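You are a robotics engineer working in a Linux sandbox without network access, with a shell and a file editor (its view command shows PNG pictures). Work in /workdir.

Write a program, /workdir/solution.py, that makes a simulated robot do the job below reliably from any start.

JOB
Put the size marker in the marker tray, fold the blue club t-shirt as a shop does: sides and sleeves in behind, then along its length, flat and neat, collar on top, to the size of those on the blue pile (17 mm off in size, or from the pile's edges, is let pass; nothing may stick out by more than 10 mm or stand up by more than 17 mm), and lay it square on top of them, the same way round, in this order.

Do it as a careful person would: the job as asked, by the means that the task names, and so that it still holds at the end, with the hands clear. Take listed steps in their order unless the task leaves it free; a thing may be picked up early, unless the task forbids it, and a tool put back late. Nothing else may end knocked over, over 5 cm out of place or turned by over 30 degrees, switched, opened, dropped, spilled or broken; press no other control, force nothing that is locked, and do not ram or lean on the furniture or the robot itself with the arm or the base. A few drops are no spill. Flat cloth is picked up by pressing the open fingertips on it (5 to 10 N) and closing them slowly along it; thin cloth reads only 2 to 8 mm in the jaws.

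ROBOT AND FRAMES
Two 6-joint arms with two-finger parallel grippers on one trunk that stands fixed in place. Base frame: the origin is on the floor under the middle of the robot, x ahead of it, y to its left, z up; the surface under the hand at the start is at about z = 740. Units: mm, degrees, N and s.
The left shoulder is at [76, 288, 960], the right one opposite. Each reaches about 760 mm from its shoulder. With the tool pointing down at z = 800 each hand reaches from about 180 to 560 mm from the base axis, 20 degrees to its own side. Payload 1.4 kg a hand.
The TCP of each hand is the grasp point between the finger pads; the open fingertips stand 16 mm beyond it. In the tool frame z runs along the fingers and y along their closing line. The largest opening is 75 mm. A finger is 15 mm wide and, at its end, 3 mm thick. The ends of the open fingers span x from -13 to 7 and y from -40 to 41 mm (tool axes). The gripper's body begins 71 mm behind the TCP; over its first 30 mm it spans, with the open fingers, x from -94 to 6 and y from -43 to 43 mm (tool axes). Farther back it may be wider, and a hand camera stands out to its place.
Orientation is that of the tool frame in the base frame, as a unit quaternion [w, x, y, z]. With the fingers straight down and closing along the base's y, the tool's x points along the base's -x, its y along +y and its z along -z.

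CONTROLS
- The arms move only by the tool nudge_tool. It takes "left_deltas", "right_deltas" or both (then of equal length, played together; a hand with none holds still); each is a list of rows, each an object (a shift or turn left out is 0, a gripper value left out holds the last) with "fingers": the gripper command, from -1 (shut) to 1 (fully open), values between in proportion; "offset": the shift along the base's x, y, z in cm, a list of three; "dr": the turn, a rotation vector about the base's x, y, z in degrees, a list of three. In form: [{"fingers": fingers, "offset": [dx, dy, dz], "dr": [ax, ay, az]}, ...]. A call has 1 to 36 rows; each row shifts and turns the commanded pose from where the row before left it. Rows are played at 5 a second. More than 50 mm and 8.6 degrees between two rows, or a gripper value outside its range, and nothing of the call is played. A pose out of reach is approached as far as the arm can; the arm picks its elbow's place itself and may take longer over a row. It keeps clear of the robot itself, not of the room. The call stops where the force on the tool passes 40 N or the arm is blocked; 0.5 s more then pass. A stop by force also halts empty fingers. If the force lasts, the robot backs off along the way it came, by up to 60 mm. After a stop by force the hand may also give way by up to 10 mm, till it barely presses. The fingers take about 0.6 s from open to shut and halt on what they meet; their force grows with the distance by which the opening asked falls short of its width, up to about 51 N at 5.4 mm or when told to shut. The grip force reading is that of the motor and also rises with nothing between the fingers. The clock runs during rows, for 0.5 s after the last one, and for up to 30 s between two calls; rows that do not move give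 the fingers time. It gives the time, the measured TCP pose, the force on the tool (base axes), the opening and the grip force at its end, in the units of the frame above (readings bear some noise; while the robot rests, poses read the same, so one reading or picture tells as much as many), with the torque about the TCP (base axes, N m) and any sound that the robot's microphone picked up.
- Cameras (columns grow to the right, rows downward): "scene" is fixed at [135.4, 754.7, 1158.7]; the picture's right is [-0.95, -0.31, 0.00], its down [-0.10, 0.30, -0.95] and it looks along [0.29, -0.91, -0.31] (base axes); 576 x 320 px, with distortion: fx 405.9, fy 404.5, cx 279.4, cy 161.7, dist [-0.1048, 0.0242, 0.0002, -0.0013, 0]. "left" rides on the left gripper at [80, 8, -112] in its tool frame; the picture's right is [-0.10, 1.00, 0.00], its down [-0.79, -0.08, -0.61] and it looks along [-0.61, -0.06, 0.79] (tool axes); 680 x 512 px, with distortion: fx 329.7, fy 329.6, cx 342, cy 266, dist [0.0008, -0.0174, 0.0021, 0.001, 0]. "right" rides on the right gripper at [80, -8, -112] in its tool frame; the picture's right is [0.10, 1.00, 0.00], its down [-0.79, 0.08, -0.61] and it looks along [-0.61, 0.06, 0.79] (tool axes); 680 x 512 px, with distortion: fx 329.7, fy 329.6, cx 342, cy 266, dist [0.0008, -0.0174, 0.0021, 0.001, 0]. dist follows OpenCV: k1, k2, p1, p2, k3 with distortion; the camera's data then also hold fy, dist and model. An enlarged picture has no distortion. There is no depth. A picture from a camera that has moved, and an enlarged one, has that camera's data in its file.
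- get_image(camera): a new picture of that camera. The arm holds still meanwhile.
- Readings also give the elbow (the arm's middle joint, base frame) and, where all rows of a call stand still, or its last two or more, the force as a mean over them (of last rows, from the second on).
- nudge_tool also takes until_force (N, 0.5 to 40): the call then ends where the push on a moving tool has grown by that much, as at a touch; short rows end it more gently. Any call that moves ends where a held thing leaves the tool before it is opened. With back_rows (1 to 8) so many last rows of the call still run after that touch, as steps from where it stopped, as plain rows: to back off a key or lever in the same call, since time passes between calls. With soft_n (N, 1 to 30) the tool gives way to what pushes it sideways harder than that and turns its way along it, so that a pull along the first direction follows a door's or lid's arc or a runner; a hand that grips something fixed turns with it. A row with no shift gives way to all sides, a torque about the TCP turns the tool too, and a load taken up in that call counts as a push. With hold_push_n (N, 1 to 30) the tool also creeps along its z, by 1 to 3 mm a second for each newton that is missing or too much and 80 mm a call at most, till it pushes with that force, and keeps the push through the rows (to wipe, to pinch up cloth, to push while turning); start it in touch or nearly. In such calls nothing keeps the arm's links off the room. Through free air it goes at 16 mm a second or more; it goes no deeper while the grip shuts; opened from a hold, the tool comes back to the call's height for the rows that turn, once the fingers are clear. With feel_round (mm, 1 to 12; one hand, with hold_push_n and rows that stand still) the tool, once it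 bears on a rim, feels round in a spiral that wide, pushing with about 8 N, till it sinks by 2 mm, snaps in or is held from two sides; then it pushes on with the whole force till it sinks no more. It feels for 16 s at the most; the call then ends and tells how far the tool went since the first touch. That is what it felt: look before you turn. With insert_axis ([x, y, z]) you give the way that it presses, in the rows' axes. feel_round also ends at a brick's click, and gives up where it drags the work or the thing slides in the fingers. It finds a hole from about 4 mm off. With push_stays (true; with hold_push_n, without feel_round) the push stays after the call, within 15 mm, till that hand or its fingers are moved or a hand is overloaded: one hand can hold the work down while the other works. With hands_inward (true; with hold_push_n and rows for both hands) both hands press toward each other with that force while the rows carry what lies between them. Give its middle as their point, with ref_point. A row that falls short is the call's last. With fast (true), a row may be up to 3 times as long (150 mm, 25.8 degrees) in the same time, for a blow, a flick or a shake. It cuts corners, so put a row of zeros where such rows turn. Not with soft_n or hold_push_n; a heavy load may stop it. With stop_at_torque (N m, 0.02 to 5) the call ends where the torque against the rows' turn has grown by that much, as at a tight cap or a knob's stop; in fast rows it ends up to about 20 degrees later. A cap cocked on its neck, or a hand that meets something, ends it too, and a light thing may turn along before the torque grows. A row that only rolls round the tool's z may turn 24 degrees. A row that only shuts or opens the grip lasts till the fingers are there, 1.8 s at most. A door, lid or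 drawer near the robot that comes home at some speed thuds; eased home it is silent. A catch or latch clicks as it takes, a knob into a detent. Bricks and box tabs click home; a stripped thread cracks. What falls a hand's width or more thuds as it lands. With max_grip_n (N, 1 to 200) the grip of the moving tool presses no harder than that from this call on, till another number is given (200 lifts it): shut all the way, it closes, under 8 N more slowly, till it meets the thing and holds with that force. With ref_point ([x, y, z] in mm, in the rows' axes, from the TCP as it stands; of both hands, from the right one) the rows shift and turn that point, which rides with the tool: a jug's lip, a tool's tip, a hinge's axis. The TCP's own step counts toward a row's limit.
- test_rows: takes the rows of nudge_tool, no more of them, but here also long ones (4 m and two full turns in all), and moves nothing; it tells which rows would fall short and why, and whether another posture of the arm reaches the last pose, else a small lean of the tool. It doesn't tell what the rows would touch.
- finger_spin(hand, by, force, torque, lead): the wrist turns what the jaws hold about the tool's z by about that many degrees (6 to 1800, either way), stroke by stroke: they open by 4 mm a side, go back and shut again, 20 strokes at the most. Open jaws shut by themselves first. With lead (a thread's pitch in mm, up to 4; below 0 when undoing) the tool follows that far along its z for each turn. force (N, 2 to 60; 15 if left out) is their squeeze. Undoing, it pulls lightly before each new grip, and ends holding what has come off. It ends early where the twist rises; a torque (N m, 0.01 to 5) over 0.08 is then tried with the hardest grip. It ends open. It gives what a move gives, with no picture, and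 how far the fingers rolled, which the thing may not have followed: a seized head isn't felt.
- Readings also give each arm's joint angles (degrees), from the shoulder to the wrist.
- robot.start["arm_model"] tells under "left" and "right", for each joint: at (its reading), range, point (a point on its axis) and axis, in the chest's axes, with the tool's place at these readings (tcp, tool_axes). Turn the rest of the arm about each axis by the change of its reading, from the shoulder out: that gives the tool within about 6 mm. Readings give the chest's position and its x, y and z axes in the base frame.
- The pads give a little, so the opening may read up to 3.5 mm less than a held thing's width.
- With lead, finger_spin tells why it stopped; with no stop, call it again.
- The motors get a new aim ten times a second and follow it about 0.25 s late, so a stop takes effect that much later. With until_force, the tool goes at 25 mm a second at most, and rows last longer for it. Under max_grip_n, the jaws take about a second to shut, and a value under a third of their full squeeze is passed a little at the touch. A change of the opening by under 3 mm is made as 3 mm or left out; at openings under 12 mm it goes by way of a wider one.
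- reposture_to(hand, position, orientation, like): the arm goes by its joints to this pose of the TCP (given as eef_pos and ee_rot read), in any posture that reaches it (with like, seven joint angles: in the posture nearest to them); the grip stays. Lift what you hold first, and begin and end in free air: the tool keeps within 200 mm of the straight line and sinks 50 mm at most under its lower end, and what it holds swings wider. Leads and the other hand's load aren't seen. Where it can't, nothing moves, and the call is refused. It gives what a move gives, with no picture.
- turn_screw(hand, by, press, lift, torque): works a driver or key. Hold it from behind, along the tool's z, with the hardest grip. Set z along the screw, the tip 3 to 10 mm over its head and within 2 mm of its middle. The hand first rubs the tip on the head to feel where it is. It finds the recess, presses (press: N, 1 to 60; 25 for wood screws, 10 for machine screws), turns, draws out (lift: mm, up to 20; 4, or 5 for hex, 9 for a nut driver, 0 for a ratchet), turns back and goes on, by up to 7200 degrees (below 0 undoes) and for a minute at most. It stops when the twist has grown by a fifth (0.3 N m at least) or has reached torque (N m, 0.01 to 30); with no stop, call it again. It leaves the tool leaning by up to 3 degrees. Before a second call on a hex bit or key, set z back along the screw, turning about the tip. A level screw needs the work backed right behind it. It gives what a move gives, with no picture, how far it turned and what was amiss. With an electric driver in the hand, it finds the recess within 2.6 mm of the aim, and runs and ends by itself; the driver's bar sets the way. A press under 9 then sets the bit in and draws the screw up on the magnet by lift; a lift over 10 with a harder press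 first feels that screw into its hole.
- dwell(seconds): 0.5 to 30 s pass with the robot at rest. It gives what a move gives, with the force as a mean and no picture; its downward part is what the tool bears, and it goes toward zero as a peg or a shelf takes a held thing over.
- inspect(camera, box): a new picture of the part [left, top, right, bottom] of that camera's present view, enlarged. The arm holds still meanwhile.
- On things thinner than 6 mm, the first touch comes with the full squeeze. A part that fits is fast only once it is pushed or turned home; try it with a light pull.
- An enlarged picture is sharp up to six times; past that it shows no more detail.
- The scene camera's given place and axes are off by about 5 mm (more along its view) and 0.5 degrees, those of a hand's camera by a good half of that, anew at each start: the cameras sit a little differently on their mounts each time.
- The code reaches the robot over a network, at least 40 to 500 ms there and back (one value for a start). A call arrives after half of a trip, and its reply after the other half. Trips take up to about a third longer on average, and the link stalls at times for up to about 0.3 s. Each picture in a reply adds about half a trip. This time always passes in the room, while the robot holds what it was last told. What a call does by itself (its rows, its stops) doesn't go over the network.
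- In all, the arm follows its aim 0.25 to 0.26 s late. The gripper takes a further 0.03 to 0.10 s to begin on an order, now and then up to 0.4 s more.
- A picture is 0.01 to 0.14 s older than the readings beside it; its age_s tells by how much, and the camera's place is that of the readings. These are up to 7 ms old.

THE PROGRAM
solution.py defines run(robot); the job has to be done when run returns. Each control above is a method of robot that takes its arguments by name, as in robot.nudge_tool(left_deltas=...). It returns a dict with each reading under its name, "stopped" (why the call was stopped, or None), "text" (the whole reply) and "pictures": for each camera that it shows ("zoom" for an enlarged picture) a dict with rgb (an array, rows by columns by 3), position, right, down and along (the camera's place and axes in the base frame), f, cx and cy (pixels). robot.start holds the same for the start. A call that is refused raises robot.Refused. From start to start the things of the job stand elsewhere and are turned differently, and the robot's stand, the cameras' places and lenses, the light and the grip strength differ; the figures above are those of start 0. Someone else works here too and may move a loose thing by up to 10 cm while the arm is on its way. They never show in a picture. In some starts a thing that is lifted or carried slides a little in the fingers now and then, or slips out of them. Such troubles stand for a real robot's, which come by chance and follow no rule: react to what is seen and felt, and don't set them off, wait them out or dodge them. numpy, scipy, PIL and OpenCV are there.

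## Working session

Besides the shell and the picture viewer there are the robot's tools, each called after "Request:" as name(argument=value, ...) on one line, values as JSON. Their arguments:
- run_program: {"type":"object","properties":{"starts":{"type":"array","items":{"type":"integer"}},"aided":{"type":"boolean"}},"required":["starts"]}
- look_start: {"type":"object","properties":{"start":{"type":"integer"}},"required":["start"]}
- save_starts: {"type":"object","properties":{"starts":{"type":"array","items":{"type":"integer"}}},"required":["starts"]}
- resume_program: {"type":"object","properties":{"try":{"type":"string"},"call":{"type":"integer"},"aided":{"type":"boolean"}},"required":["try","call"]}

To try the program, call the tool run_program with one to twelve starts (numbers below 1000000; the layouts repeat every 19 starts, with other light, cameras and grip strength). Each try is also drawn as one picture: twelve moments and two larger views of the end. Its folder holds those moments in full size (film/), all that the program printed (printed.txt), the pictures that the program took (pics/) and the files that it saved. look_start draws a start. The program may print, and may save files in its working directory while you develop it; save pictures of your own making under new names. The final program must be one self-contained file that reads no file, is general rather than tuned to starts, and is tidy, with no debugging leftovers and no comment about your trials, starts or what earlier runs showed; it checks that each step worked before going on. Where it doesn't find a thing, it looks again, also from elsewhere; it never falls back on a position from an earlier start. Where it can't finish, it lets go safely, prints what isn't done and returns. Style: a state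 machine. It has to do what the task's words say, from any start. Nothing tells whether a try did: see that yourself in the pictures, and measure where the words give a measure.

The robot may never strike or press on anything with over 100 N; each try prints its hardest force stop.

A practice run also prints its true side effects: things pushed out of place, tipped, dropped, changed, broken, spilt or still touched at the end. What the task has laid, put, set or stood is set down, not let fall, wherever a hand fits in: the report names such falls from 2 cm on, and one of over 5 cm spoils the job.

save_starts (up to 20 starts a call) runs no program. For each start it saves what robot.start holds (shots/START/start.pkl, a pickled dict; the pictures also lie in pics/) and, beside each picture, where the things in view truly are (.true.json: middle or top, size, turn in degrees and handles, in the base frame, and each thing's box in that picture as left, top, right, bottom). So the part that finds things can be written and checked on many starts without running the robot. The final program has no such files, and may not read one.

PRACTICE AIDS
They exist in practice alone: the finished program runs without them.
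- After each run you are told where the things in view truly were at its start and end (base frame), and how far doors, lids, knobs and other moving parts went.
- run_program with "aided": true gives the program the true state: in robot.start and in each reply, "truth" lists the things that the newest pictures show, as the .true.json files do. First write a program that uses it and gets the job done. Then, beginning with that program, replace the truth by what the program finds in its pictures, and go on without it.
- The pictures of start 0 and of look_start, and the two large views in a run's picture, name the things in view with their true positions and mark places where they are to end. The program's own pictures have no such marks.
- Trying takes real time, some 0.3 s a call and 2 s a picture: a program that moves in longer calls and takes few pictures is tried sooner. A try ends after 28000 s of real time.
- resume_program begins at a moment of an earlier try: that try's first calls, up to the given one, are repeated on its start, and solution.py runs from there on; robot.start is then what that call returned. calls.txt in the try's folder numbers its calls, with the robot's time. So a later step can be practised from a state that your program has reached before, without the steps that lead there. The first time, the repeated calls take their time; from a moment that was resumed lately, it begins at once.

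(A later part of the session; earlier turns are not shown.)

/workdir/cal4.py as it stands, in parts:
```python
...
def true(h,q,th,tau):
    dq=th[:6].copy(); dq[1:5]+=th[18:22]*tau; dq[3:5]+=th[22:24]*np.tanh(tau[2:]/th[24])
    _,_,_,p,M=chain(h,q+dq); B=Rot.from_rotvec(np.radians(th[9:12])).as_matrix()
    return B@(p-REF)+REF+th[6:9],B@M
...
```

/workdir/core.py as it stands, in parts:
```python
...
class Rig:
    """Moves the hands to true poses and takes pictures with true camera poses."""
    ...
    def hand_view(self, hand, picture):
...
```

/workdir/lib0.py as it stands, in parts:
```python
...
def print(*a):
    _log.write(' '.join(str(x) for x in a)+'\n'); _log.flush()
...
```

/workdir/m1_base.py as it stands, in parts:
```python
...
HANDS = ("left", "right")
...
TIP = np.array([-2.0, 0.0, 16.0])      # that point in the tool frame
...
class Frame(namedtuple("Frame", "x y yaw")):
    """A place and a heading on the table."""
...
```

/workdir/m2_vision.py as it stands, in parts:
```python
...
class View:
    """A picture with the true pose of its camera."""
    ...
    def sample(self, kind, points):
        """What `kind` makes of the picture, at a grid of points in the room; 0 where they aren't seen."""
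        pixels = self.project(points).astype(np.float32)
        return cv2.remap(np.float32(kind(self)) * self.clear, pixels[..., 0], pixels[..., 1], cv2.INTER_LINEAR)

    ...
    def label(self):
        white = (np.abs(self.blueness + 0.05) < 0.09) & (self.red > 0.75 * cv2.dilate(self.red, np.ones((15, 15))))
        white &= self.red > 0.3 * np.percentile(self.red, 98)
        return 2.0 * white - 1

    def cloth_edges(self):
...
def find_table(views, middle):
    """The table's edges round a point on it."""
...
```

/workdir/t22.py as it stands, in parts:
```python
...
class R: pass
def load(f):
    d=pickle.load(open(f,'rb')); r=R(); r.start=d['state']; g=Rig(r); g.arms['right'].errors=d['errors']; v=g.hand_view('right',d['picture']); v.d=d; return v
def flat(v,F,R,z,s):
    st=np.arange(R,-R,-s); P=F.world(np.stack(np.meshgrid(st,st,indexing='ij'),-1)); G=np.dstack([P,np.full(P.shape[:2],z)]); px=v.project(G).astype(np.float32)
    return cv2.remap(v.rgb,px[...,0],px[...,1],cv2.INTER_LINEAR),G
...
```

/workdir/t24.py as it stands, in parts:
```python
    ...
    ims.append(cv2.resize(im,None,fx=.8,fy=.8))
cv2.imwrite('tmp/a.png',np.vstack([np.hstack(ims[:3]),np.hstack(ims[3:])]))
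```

```bash
cd /workdir && sed -n '/    def move(self/,$p' core.py; echo -----; sed -n '50,64p' ops6.py; echo ----; sed -n '/^def nip(/,/^def /p' ops3.py; cat e26.py; cat t22.py t20.py; cat t8.py t9.py res.py multi.py sheet.py strips.py
```

```text
    def move(self, ways, step=40.0, openings=None, **options):
        ways = {hand: way if isinstance(way, list) else [way] for hand, way in ways.items()}
        rows = self.rows_along(ways, step)
        for hand, opening in (openings or {}).items():
            rows[hand][0]["fingers"] = finger_command(opening)
        return self.play(rows, **options)

    def settle(self, goals, within=1.5):
        for _ in range(3):
            off = {hand: goal for hand, goal in goals.items() if np.linalg.norm(goal.tip - self.pose(hand).tip) > within}
            if not off:
                return
            self.move(off)

    def look(self, camera):
        picture = self.robot.get_image(camera=camera)["pictures"][camera]
        return View(picture) if camera == "scene" else self.hand_view(camera, picture)

    def hand_view(self, hand, picture):
        reading, arm = self.reading(hand), self.arms[hand]
        view = View(picture, [reading.tip + (hull - TIP) @ reading.axes.T for hull in gripper_hulls(self.opening(hand))])
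        joints = arm.joints(reading)[0]
        view.hand, view.joints = hand, joints + arm.droop(joints)
        view.mount = reading.axes.T @ (view.centre - reading.tip), reading.axes.T @ view.axes
        view.centre, view.axes = self.camera(view, arm.errors)
        return view

    def camera(self, view, errors):
        pose = self.arms[view.hand].placed(view.joints, errors)
        return pose.tip + pose.axes @ (view.mount[0] + errors[12:15]), pose.axes @ turn(errors[15:18]) @ view.mount[1]

    def calibrate(self, sightings, shirt):
        """Fits both arms' errors and the shirt's place to (view, fix) pairs; gives the place and each pair's misfit."""
        usual, spread = np.tile(Arm.USUAL, 2), np.tile(Arm.SPREAD, 2)

        def residuals(x):
            frame, errors = Frame(*x[:3]), dict(zip(HANDS, x[3:].reshape(2, -1)))
            back, groups = turn(-frame.yaw * UP), []
            for view, fix in sightings:
                centre, axes = self.camera(view, errors[view.hand])
                twist = np.degrees(cv2.Rodrigues(fix.axes @ (back @ axes).T)[0].ravel())
                groups.append(fix.weights @ np.r_[fix.centre - np.r_[frame.local(centre), centre[2]], 5 * twist])
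            return np.array(groups), (x[3:] - usual) / spread

        x, misfit = least_squares(residuals, np.r_[shirt, self.arms["left"].errors, self.arms["right"].errors])
        for hand, errors in zip(HANDS, x[3:].reshape(2, -1)):
            self.arms[hand].errors = errors
        return Frame(*x[:3]), misfit


def finger_command(opening):
    return float(np.clip(opening / 37.5 - 1, -1, 1))
-----
    for a, b in zip(frames, frames[1:]): ws += [Frame(*(np.array(a)+t*(np.array(b)-a))) for t in np.linspace(0, 1, 5)[1:]]
    ws = [at(F, (i+1)/len(ws)) for i, F in enumerate(ws)]; ways = {h: [w[h] for w in ws] for h in HANDS}; log('   check', check(rig, ways))
    rows = rig.rows_along(ways, step); rig.robot.tag = 'slide'
    rig.play({h: [STILL]*6+rows[h]+[STILL] for h in rows}, hold_push_n=push, insert_axis=[0, 0, -1])
    log('   slid', *[rig.pose(h).tip-ws[-1][h].tip for h in HANDS])
    go(rig, 'up', {h: lifted(rig.pose(h), 40) for h in spots}, step=20)
def make_strip(rig, W=86, skew=1.5, total=168, skew2=-2):
    go(rig,'rest',{h:rest_pose(rig.arms[h]) for h in HANDS})
    goal=Frame(rig.edge+275,min(max(rig.pile.y+95+290,80),rig.left_edge-270),90)
    slide3(rig,[rig.S,goal],{'left':np.array((150,100)),'right':np.array((-170,-110))},{'left':-40,'right':-20},743,stretch=8)
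    sh=find(rig,Shirt(goal._replace(yaw=85),[]),743,'v1')
    sh=under(rig,sh,1,W,drag=sh.frame.at(0,W)[0]-max(295,rig.edge+70),skew=skew)
    sh=find(rig,sh,747,'v2')
    sh=under(rig,sh,-1,total-sh.folds[0][1],h=168,skew=sh.folds[0][0]-90+skew2)
    return find(rig,sh,749,'v3')
----
def nip(rig, widths, push=7): return nip2(rig, widths, push)
def nip_old(rig, widths, push=7):
def probe(rig, h, tag):
    v = rig.look(h); fix = sight(v, rig.S); A = rig.arms[h]
    if fix is None: log('PROBE', h, tag, 'none'); return
    back = turn(-rig.S.yaw*UP)
    def res(d):
        e = A.errors.copy(); e[:6] += d; c, a = rig.camera(v, e)
        return np.r_[fix.weights@np.r_[fix.centre-np.r_[rig.S.local(c), c[2]], 5*np.degrees(cv2.Rodrigues(fix.axes@(back@a).T)[0].ravel())], d/[.2, .3, .4, 3, 3, 3]]
    d = optimize.least_squares(res, np.zeros(6)).x
    log('PROBE', h[0], f'{tag:14s}', 'dq', np.round(d, 1), 'res', np.abs(res(d)[:6]).max().round(1), 'q', np.round(A.joints(rig.reading(h))[0]).astype(int), 'T', np.round(rig.state[h+'_ft_torque'], 2).tolist(), 'F', np.round(rig.state[h+'_ft_force']).astype(int))
def run(robot):
    rig = setup(robot); h = 'right'; A = rig.arms[h]; go(rig, 'park', {'left': rest_pose(rig.arms['left'])}); mid = rig.S.at(0, 0); way = bearing(mid-A.base)
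    def at(r, z, lean, tilt=0, spin=0): return Pose(A.base*[1, 1, 0]+r*toward(way)+z*UP, turn(tilt*toward(way))@tool_axes(way+spin, lean, way))
    for lean in (0, 14):
        P = at(400, 930, lean)
        for name, Q in (('lean+', at(430, 930, lean+25)), ('lean-', at(330, 900, lean-20)), ('far', at(500, 930, lean+5)), ('low', at(400, 820, lean)), ('tilt+', at(400, 930, lean, 25)), ('tilt-', at(400, 930, lean, -25)), ('spin+', at(400, 930, lean, 0, 40))):
            if lean and name[0] in 'ts': continue
            go(rig, name, {h: Q}, openings={h: 75}); go(rig, 'back', {h: P}); probe(rig, h, f'{lean} {name}')
    for pl in (20, -8):
        Q = at(430 if pl > 0 else 380, 746, pl); descend(rig, {h: Q}, {h: 60}); rig.play({h: [STILL]*8}, hold_push_n=8, insert_axis=[0, 0, -1])
        go(rig, 'up', {h: lifted(Q, 60)}); go(rig, 'back', {h: P}, openings={h: 75}); probe(rig, h, f'press {pl}')
    go(rig, 'limit', {h: at(590, 870, 14)}); go(rig, 'back', {h: P}); probe(rig, h, 'limit')
    rig.robot.dwell(seconds=3); probe(rig, h, 'wait')
import pickle,glob,json,os,time
exec(open('m1_base.py').read()); exec(open('m2_vision.py').read())
src=open('core.py').read(); exec(src[src.index('# ---------------------------------------------------------------- the robot'):])
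np.set_printoptions(precision=1,suppress=True,linewidth=200)
class R: pass
def load(f):
    d=pickle.load(open(f,'rb')); r=R(); r.start=d['state']; g=Rig(r); g.arms['right'].errors=d['errors']; v=g.hand_view('right',d['picture']); v.d=d; return v
def flat(v,F,R,z,s):
    st=np.arange(R,-R,-s); P=F.world(np.stack(np.meshgrid(st,st,indexing='ij'),-1)); G=np.dstack([P,np.full(P.shape[:2],z)]); px=v.project(G).astype(np.float32)
    return cv2.remap(v.rgb,px[...,0],px[...,1],cv2.INTER_LINEAR),G
def tr(i,name):
    L=[o for c in['scene','left','right'] for o in json.load(open(f'shots/{i}/pics/000_{c}.true.json'))['things'] if o['name']==name]
    if L: o=max(L,key=lambda o:o['centre'][2]); return Frame(*o['centre'][:2],o['yaw']+90)
if __name__=='__main__':
  S=[]; f0=found
  def found(p,s,l): S.append(round(float(s),2)); return f0(p,s,l)
  def show(p,T): s=S[-1] if S else None; S.clear(); return f'{s} '+('none' if p is None else str(np.round(np.array(p)-np.array(T)).astype(int)))
  t=time.time()
  for s in (14,5,6,0,1,10,11,15,2,8):
    V={n:load(f'runs/030_start{s}/{n}.pkl') for n in('m1','t1','t2','p1')}; d=V['m1'].d
    print(s,'marker',show(find_marker(V['m1'],d['pile'],802),d['marker']),'| none:',show(find_marker(V['p1'],d['pile'],802),d['marker']),show(find_marker(V['t1'],d['tray'],744),d['tray']),show(find_marker(V['p1'],d['pile'],740),d['tray']),'| intray',show(find_marker(V['t2'],d['tray'],744),d['tray']),'| tray',*[show(find_tray(V[n],d['tray']),d['tray']) for n in('t1','m1','t2')],'| pile',show(find_pile(V['p1'],d['pile']),d['pile']))
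  print(time.time()-t)
  for i in range(19):
    r=R(); r.start=pickle.load(open(f'shots/{i}/start.pkl','rb')); g=Rig(r); vs=[g.hand_view(h,r.start['pictures'][h]) for h in HANDS]; v=vs[1]; P=tr(i,'folded club t-shirt'); sh,sc=match_shirt(vs+[View(r.start['pictures']['scene'])])
    print(i,'shirt',np.array(sh),round(sc,2),'table',np.array(find_table(vs,sh)).astype(int),'pile',show(find_pile(v,(330,P.y+60)),P),'marker',show(find_marker(v,P,802),tr(i,'size marker')))
exec(open('t9.py').read())
import sys
out={}
for f in sorted(glob.glob('runs/*/log.txt')):
    if 'survey right' not in open(f).read(): continue
    run=f[:-8]; i=int(run.split('start')[1])
    if i>18 or i in out: continue
    g,views=views_of(run,i); views=[v for v in views if not v.name.startswith('000')][:12]; g0=shot(i)
    views=[g0.hand_view(h,g0.state['pictures'][h]) for h in HANDS]+views
    shirt,score=match_shirt(views[:2]+[View(g0.state['pictures']['scene'])]); S=[(v,fx) for v in views if (fx:=sight(v,shirt))]
    shirt,mis=g.calibrate(S,shirt); shirt,mis=g.calibrate(S,shirt)
    out[i]=dict(run=run,shirt=tuple(shirt),err={h:g.arms[h].errors for h in HANDS}); print(i,run,len(S),np.array(shirt)-shirt_truth(tr(i,'blue club t-shirt')),mis.max().round(1),flush=True)
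    for v in views: v.centre,v.axes=g.camera(v,g.arms[v.hand].errors)
    cv2.imwrite(f'tmp/mos{i}.png',plan_view(views,xr=(50,1000),yr=(-800,650),z=740,s=2.5)[...,::-1])
pickle.dump(out,open('tmp/cal_all.pkl','wb'))
import os
exec(open('core.py').read()); exec(open('part2.py').read()); os.chdir('tmp'); exec(open('../devkit.py').read()); os.chdir('..')
import json
class R: pass
def shot(i):
    r=R(); r.start=pickle.load(open(f'shots/{i}/start.pkl','rb')); return Rig(r)
def tr(i,name):
    for c in['scene','left','right']:
        for o in json.load(open(f'shots/{i}/pics/000_{c}.true.json'))['things']:
            if o['name']==name: return o
def put(g,ways):
    g.state=dict(g.state)
    for h,w in ways.items():
        p=g.arms[h].reading_for(w[-1] if isinstance(w,list) else w); q=Rotation.from_matrix(p.axes).as_quat()
        g.state[h+'_eef_pos']=p.tip-p.axes@TIP; g.state[h+'_ee_rot']=[q[3],*q[:3]]
if __name__=='__main__':
  for i in range(19):
    g=shot(i); T=shirt_truth(tr(i,'blue club t-shirt')); m=[]
    for h,o in(HANDS,HANDS[::-1]):
        for w in[{o:rest_pose(g.arms[o])}]+[{h:survey_pose(g.arms[h],T.at(226,0),*l)} for l in SURVEY]:
            m.append(check(g,w)); put(g,w)
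    print(i,np.min(m,0),np.argmin(m,0))
exec(open('t8.py').read().split("if __name__")[0])
import glob
from PIL import Image
def pic(f):
    d=json.load(open(f[:-4]+'.json')); d['rgb']=np.array(Image.open(f).convert('RGB')); return d
def views_of(run,i,opening=75):
    g=shot(i); st=g.state; out=[]
    mounts={h:g.hand_view(h,st['pictures'][h]).mount for h in HANDS}
    for f in sorted(glob.glob(run+'/pics/*_left.png')+glob.glob(run+'/pics/*_right.png')):
        h=f[:-4].split('_')[-1]; d=pic(f); v=View(d); axes=v.axes@mounts[h][1].T; tip=v.centre-axes@mounts[h][0]
        q=Rotation.from_matrix(axes).as_quat(); g.state=dict(st); g.state[h+'_eef_pos']=tip-axes@TIP; g.state[h+'_ee_rot']=[q[3],*q[:3]]
        v=g.hand_view(h,d); v.name=os.path.basename(f); out.append(v)
    return g,out
# res.py run name [cols]: sheet of v<name>.png / s<name>.png labelled with KIND and last top_z
import sys,glob,re,cv2,numpy as np
run,name=sys.argv[1:3]; items=[]
for d in glob.glob(f'runs/{run}_start*'):
    t=open(d+'/log.txt').read(); k=(re.findall(r'KIND (.*)',t) or [''])[0]; z=re.findall(r'centre=\[.*?(\d+)\] top_z=(\d+)',t); z=z[-1] if z else ('','')
    items.append((k,int(d.split('start')[1]),d,z))
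items.sort(); cols=int(sys.argv[3]) if len(sys.argv)>3 else 4
for p,size,out in (('v',(1600//cols,1600//cols),'a'),('s',(1600//cols,880//cols),'b')):
    ims=[]
    for k,s,d,z in items:
        im=cv2.imread(f'{d}/{p}{name}.png') if glob.glob(f'{d}/{p}{name}.png') else None
        im=np.zeros((size[1],size[0],3),np.uint8) if im is None else cv2.resize(im,size,interpolation=cv2.INTER_AREA)
        cv2.putText(im,f'{s} {k} {z[0]}/{z[1]}',(4,size[1]-8),0,.6,(0,255,0),2); ims.append(im)
    while len(ims)%cols: ims.append(ims[0]*0)
    cv2.imwrite(f'tmp/{out}.png',np.vstack([np.hstack(ims[i:i+cols]) for i in range(0,len(ims),cols)]))
# multi.py run out cols name...: labelled sheet of several saved views
import sys,glob,re,cv2,numpy as np
run,out,cols=sys.argv[1],sys.argv[2],int(sys.argv[3]); items=[]; W=int(__import__('os').environ.get('W',1600))//cols; rows=[]
for d in glob.glob(f'runs/{run}_start*'):
    t=open(d+'/log.txt').read(); items.append(((re.findall(r'KIND (.*)',t) or [''])[0],int(d.split('start')[1]),d))
items.sort()
for name in sys.argv[4:]:
    ims=[]
    for k,s,d in items:
        f=f'{d}/{name}.png'; im=cv2.imread(f) if glob.glob(f) else None
        if im is not None and im.shape[1]==700: im=im[40:440] if name in('v2','v3') else im[:600,100:600]
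        ims.append((im,f'{s} {k}'))
    H=max([int(W*i.shape[0]/i.shape[1]) for i,_ in ims if i is not None]+[10]); L=[]
    for im,lab in ims:
        im=np.zeros((H,W,3),np.uint8) if im is None else cv2.resize(im,(W,H),interpolation=cv2.INTER_AREA)
        cv2.putText(im,lab,(4,H-6),0,.5,(0,255,0),1); L.append(im)
    L+=[L[0]*0]*(-len(L)%cols); rows+=[np.hstack(L[i:i+cols]) for i in range(0,len(L),cols)]
cv2.imwrite(f'tmp/{out}.png',np.vstack(rows))
import sys,cv2,glob,numpy as np,os
# usage: sheet.py out cols w files...
out,cols,w=sys.argv[1],int(sys.argv[2]),int(sys.argv[3]); fs=sys.argv[4:]
ims=[]
for f in fs:
    im=cv2.imread(f); im=cv2.resize(im,(w,int(im.shape[0]*w/im.shape[1])),interpolation=cv2.INTER_AREA)
    im=(255*(im/255.)**(1 if "/v" in f else 0.75)).astype(np.uint8)
    cv2.putText(im,(f.split("/")[1][-7:]+" " if f.startswith("runs") else "")+os.path.basename(f)[:-4],(5,16),0,0.5,(0,255,0),1); ims.append(im)
rows=[]
for k in range(0,len(ims),cols):
    r=ims[k:k+cols]; h=max(i.shape[0] for i in r); R=np.zeros((h,w*cols,3),np.uint8)
    for j,i in enumerate(r): R[:i.shape[0],j*w:(j+1)*w]=i
    rows.append(R)
cv2.imwrite(out,np.vstack(rows))
import re,sys,glob,numpy as np
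np.set_printoptions(precision=0,suppress=True,linewidth=220)
for run in sys.argv[1:]:
  for d in sorted(glob.glob(f'runs/{run}_start*'),key=lambda d:int(d.split('start')[1])):
    L=open(d+'/log.txt').read().split('\n'); out=[]; T=None; stage=0
    def truth(l):
        g=lambda k: np.array(eval(re.search(k+r'=(\[\[.*?\]\]|\[.*?\])',l).group(1)),float)
        return g('own_corners'),g('neck'),int(re.search(r'top_z=(\d+)',l).group(1))
    for i,l in enumerate(L):
        if l.startswith('   truth'): T=truth(l)
        if "[pinch {'left': 3" in l or ('[pinch' in l and stage<3):
            m=re.findall(r'\| [lr] \[\s*([-\d.]+)\s+([-\d.]+).*?w([\d.]+)',l); n=T[1]
            out.append('pin '+' '.join(f'({float(x)-n[0]:4.0f},{float(y)-n[1]+211:4.0f}) w{w}' for x,y,w in m)+(' STOP' if 'stopped' in l else ''))
        if l.startswith('found v'):
            stage+=1
            if stage in(2,3):
                c,n,top=T; f=[float(x) for x in re.findall(r'-?\d+\.\d*',l)]
                out.append(f'| hem {n[0]-c[0,0]:4.0f} {n[0]-c[1,0]:4.0f} tip {n[0]-c[2,0]:4.0f} {n[0]-c[3,0]:4.0f} top {top} fx {f[0]-n[0]:3.0f} |')
    print(d[5:].replace('_start',' '),' '.join(out))
```

```bash
cd /workdir && cat > t25.py <<'EOF'
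exec(open('t22.py').read().split("if __name__")[0])
from collections import Counter
print(Counter(o['name'] for i in range(19) for c in ['scene','left','right'] for o in json.load(open(f'shots/{i}/pics/000_{c}.true.json'))['things']))
rows=[]
for s in (14,5,6,0,1,10,11,15,2,8):
    v=load(f'runs/030_start{s}/m1.pkl'); F=Frame(*v.d['marker']); im,G=flat(v,F,60,822,.75)
    k=v.sample(View.label,G); rows.append(np.vstack([im,np.repeat(((k+1)*127).astype(np.uint8)[...,None],3,2)]))
cv2.imwrite('tmp/a.png',np.hstack(rows)[...,::-1])
EOF
python3 t25.py
```

```text
Counter({'folded club t-shirt': 171, 'size marker': 57, 'tray': 57, 'blue club t-shirt': 57, 'marker tray': 54})
```

View /workdir/tmp/a.png

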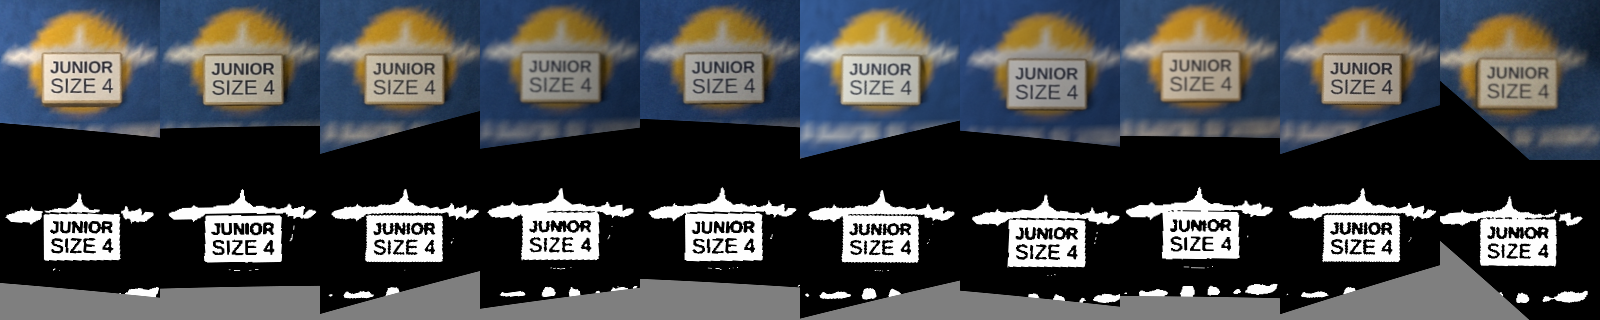

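```bash
cd /workdir && python3 - <<'EOF'
s=open('m2_vision.py').read()
s=s.replace("""        return 2.0 * white - 1
""","""        return 2.0 * cv2.morphologyEx(np.uint8(white), cv2.MORPH_CLOSE, np.ones((5, 5))) - 1
""")
open('m2_vision.py','w').write(s)
EOF
python3 t22.py 2>&1 | cut -c1-230 | head -32
cat > t26.py <<'EOF'
exec(open('t22.py').read().split("if __name__")[0])
from PIL import Image
def pic(f):
    d=json.load(open(f[:-4]+'.json')); d['rgb']=np.array(Image.open(f).convert('RGB')); return d
def shot(i):
    r=R(); r.start=pickle.load(open(f'shots/{i}/start.pkl','rb')); return Rig(r)
def views_of(run,i,err):
    g=shot(i); st=g.state; out=[]
    for h in HANDS: g.arms[h].errors=err[h]
    mounts={h:g.hand_view(h,st['pictures'][h]).mount for h in HANDS}
    for f in sorted(glob.glob(run+'/pics/*_left.png')+glob.glob(run+'/pics/*_right.png'))[:14]:
        h=f[:-4].split('_')[-1]; d=pic(f); v=View(d); axes=v.axes@mounts[h][1].T; tip=v.centre-axes@mounts[h][0]
        q=Rotation.from_matrix(axes).as_quat(); g.state=dict(st); g.state[h+'_eef_pos']=tip-axes@TIP; g.state[h+'_ee_rot']=[q[3],*q[:3]]
        out.append(g.hand_view(h,d))
    return out
TRAYS=[(555,-275),(555,-275),(505,-275),(555,-325),(605,-375),(505,-275),(505,-275),(555,-325),(555,-525),(555,-325),(555,-325),(555,-325),(555,-325),(505,-325),(605,-375),(555,-325),(555,-275),(555,-325),(555,-325)]
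C=pickle.load(open('tmp/cal_all.pkl','rb'))
for i,d in sorted(C.items()):
    vs=views_of(d['run'],i,d['err']); x,y=TRAYS[i]
    print(i,np.array(d['shirt']),np.array(find_table(vs,Frame(*d['shirt']))),'true',(x-380,x+320,y-175,y+775))
EOF
python3 t26.py
```

```text
14 marker 0.78 [ 4 -1  1] | none: 0.74 [267  -1 -81] 0.31 none 0.3 none | intray 0.66 [ 41  -5 -90] | tray 0.88 [4 0 0] 0.65 none 0.39 none | pile None none
5 marker 0.63 [ 2 -2  1] | none: 0.61 [ 195   14 -101] 0.27 none 0.82 [ 12  -2 -90] | intray 0.81 [  5   0 -90] | tray 0.9 [ 4 -1  0] 0.83 [ 5 -3  0] 0.76 [3 0 0] | pile 0.93 [ 2 -2  1]
6 marker 0.63 [ 2 -3  1] | none: 0.61 [193   2 -91] 0.27 none 0.84 [  9   0 -90] | intray 0.82 [  2  -1 -90] | tray 0.91 [ 2 -4  0] 0.78 [ 4 -4  0] 0.76 [ 1 -4  0] | pile 0.94 [ 0 -2  1]
0 marker 0.63 [5 0 2] | none: 0.74 [ 210    0 -100] 0.27 none 0.59 [  0   1 -90] | intray 0.82 [  4   0 -90] | tray 0.92 [ 1 -2  0] 0.8 [6 0 0] 0.76 [ 2 -2  0] | pile 0.93 [2 0 1]
1 marker 0.63 [ 4 -2  1] | none: 0.71 [198  -4 -95] 0.27 none 0.84 [ 16  -4 -88] | intray 0.81 [  7  -3 -90] | tray 0.9 [ 4 -4  0] 0.66 none 0.77 [ 3 -2  0] | pile 0.92 [3 0 1]
10 marker 0.63 [2 0 0] | none: 0.69 [188 -35 -92] 0.37 none 0.86 [  9  -4 -92] | intray 0.81 [  6  -1 -90] | tray 0.92 [ 3 -1  0] 0.59 none 0.77 [3 2 0] | pile 0.93 [-2  0  0]
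11 marker 0.63 [-1 -5  0] | none: 0.7 [ 190  -18 -108] 0.27 none 0.86 [  6  -4 -92] | intray 0.83 [ -7  -1 -90] | tray 0.91 [ 2 -7  0] 0.69 none 0.8 [-10  -3   0] | pile 0.93 [-4 -3  1]
15 marker 0.64 [ 6  0 -1] | none: 0.71 [206 -12 -83] 0.27 none 0.59 [ -3  -4 -90] | intray 0.83 [  3   1 -90] | tray 0.91 [4 2 0] 0.82 [ 8 -2 -2] 0.74 [5 1 0] | pile 0.94 [ 1 -1  1]
2 marker 0.63 [ 3 -1  2] | none: 0.46 [211 -21 -88] 0.27 none 0.64 [  9   1 -90] | intray 0.84 [  4   1 -90] | tray 0.91 [ 3 -2  0] 0.58 none 0.76 [ 2 -1  0] | pile 0.94 [0 1 0]
8 marker 0.72 [0 1 0] | none: 0.79 [-32  42   0] 0.38 none 0.44 [-244  -13   -4] | intray 0.41 none | tray 0.9 [49 -2  0] 0.75 [48  3  0] 0.88 [52 -1  0] | pile 0.88 [-4  5  1]
3.3835442066192627
0 shirt [514 120  -5] 0.71 table [ 168  694 -404  484] pile 0.89 [-2 11  2] marker 0.81 [ 0  8 -2]
1 shirt [426 176   0] 0.8 table [ 166  734 -406  526] pile 0.9 [ 0 10  0] marker 0.6 [0 6 1]
2 shirt [418 128   0] 0.8 table [ 416  700 -452  500] pile None none marker 0.45 [ 132 -171  -74]
3 shirt [482 136 -10] 0.81 table [ 178  482 -484  464] pile 0.94 [-1 10  1] marker 0.7 [ 1  8 -2]
4 shirt [514 104  10] 0.75 table [ 218  740 -558  444] pile 0.82 [-8 -2  4] marker 0.75 [-4 -6  1]
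5 shirt [450 160  -5] 0.68 table [ 166  450 -264  496] pile 0.89 [ 6 17  0] marker 0.63 [ 6 13  3]
6 shirt [458 184  25] 0.74 table [ 184  458 -408  520] pile None none marker 0.38 none
7 shirt [466 136   5] 0.77 table [ 202  720 -410  482] pile 0.92 [-2 -5  2] marker 0.62 [-1 -5  1]
8 shirt [ 442 -112    5] 0.77 table [ 178  706 -548  248] pile None none marker 0.78 [-9  2 -2]
9 shirt [498 112  -5] 0.77 table [ 170  498 -530  438] pile 0.86 [9 1 1] marker 0.63 [ 7 -2  2]
10 shirt [458  80   5] 0.83 table [ 168  458 -248  480] pile 0.69 [23  1  8] marker 0.72 [20 -5  6]
11 shirt [474 104  15] 0.77 table [ 172  474 -502  456] pile 0.91 [16 15  2] marker 0.67 [15 12  2]
12 shirt [506 104   5] 0.79 table [ 186  506 -492  448] pile 0.93 [-4 -6 -3] marker 0.75 [-1 -3 -5]
13 shirt [450  56   5] 0.79 table [ 166  692 -520  406] pile 0.93 [ 3  6 -3] marker 0.48 [10  8 -6]
14 shirt [514  48  10] 0.79 table [ 236  514 -578  404] pile 0.74 [-21   0   3] marker 0.78 [-16  -3  -2]
15 shirt [514  88  10] 0.83 table [ 174  514 -530  104] pile 0.91 [1 4 1] marker 0.74 [ 5  1 -2]
16 shirt [466 160   0] 0.74 table [ 464  718 -426  558] pile None none marker 0.63 [ 14 -15   2]
17 shirt [466  88  10] 0.77 table [ 174  744 -396  388] pile 0.91 [-1 -4  6] marker 0.64 [ 0 -8  6]
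18 shirt [458 120  10] 0.75 table [ 176  710 -462  494] pile 0.74 [23 -3 -2] marker 0.67 [17 -1 -6]
0 [509.3 130.7   0.3] [ 179.3  887.3 -451.3  502.7] true (175, 875, -450, 500)
2 [402.3 130.3   0.1] [ 126.3  822.3 -453.7  498.3] true (125, 825, -450, 500)
3 [489.6 118.6  -7.7] [ 179.6  893.6 -509.4  440.6] true (175, 875, -500, 450)
4 [514.8  96.5   8.6] [ 226.8  936.8 -549.5  400.5] true (225, 925, -550, 400)
7 [481.9 131.3   4.2] [ 179.9  887.9 -502.7  449.3] true (175, 875, -500, 450)
9 [489.5 105.3  -7.5] [ 163.5  871.5 -502.7  451.3] true (175, 875, -500, 450)
12 [523.2 110.7   7.6] [ 173.2  879.2 -497.3  452.7] true (175, 875, -500, 450)
13 [441.4  65.4   4.4] [ 119.4  821.4 -500.6  451.4] true (125, 825, -500, 450)
14 [532.5  44.7   9.3] [ 226.5  936.5 -561.3  390.7] true (225, 925, -550, 400)
15 [497.5  93.3  11. ] [ 165.5  873.5 -508.7  447.3] true (175, 875, -500, 450)
16 [485.2 173.3   1. ] [ 181.2  895.2 -444.7  507.3] true (175, 875, -450, 500)
17 [455.2 113.5  11.2] [ 159.2  869.2 -494.5  455.5] true (175, 875, -500, 450)
18 [456.8 101.    4.9] [ 160.8  868.8 -499.   451. ] true (175, 875, -500, 450)
```

```bash
cd /workdir && python3 - <<'EOF'
import json
for i in (0,8,14):
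    for o in json.load(open(f'shots/{i}/pics/000_scene.true.json'))['things']:
        if 'tray' in o['name'] or 'marker' in o['name']: print(i,o)
print([o for o in json.load(open(f'shots/0/pics/000_scene.true.json'))['things'] if 'folded' in o['name']])
EOF
cat > t27.py <<'EOF'
exec(open('t22.py').read().split("if __name__")[0])
rows=[]
for s in (14,0,2,8):
    v=load(f'runs/030_start{s}/t2.pkl'); F=Frame(*v.d['tray']); im,G=flat(v,F,100,764,.6)
    k=v.sample(View.label,G); rows.append(np.vstack([im,np.repeat(((k+1)*127).astype(np.uint8)[...,None],3,2)]))
cv2.imwrite('tmp/a.png',np.hstack(rows)[...,::-1])
EOF
python3 t27.py
```

```text
0 {'name': 'size marker', 'centre': [284.0, -279.0, 812.0], 'size': [60.0, 38.0, 20.0], 'yaw': -88.0, 'tilt': 0, 'foot_top_z': [802.0, 822.0], 'box': [333, 154, 350, 168]}
0 {'name': 'tray', 'top': [555.0, -275.0, 744.0], 'size': [112.0, 82.0], 'yaw': -90.0}
0 {'name': 'marker tray', 'centre': [555.0, -275.0, 748.0], 'size': [120.0, 90.0, 16.0], 'yaw': -90.0, 'tilt': 0, 'foot_top_z': [740.0, 756.0], 'box': [225, 162, 268, 183]}
8 {'name': 'size marker', 'centre': [279.0, -558.0, 812.0], 'size': [60.0, 38.0, 20.0], 'yaw': -90.0, 'tilt': 0, 'foot_top_z': [802.0, 822.0], 'box': [408, 225, 441, 245]}
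8 {'name': 'tray', 'top': [555.0, -525.0, 744.0], 'size': [112.0, 82.0], 'yaw': -90.0}
14 {'name': 'size marker', 'centre': [348.0, -388.0, 812.0], 'size': [60.0, 38.0, 20.0], 'yaw': -96.0, 'tilt': 0, 'foot_top_z': [802.0, 822.0], 'box': [255, 158, 271, 171]}
14 {'name': 'tray', 'top': [605.0, -375.0, 744.0], 'size': [112.0, 82.0], 'yaw': -90.0}
14 {'name': 'marker tray', 'centre': [605.0, -375.0, 748.0], 'size': [120.0, 90.0, 16.0], 'yaw': -90.0, 'tilt': 0, 'foot_top_z': [740.0, 756.0], 'box': [154, 186, 190, 207]}
[{'name': 'folded club t-shirt', 'centre': [330.0, -278.0, 792.0], 'size': [189.0, 229.0, 21.0], 'yaw': -88.0, 'tilt': 0, 'foot_top_z': [782.0, 802.0], 'box': [281, 153, 366, 183]}, {'name': 'folded club t-shirt', 'centre': [337.0, -271.0, 771.0], 'size': [189.0, 229.0, 21.0], 'yaw': -87.0, 'tilt': 0, 'foot_top_z': [758.0, 783.0], 'box': [280, 174, 366, 191]}, {'name': 'folded club t-shirt', 'centre': [331.0, -279.0, 750.0], 'size': [189.0, 229.0, 21.0], 'yaw': -90.0, 'tilt': 0, 'foot_top_z': [738.0, 762.0], 'box': [282, 174, 367, 198]}]
```

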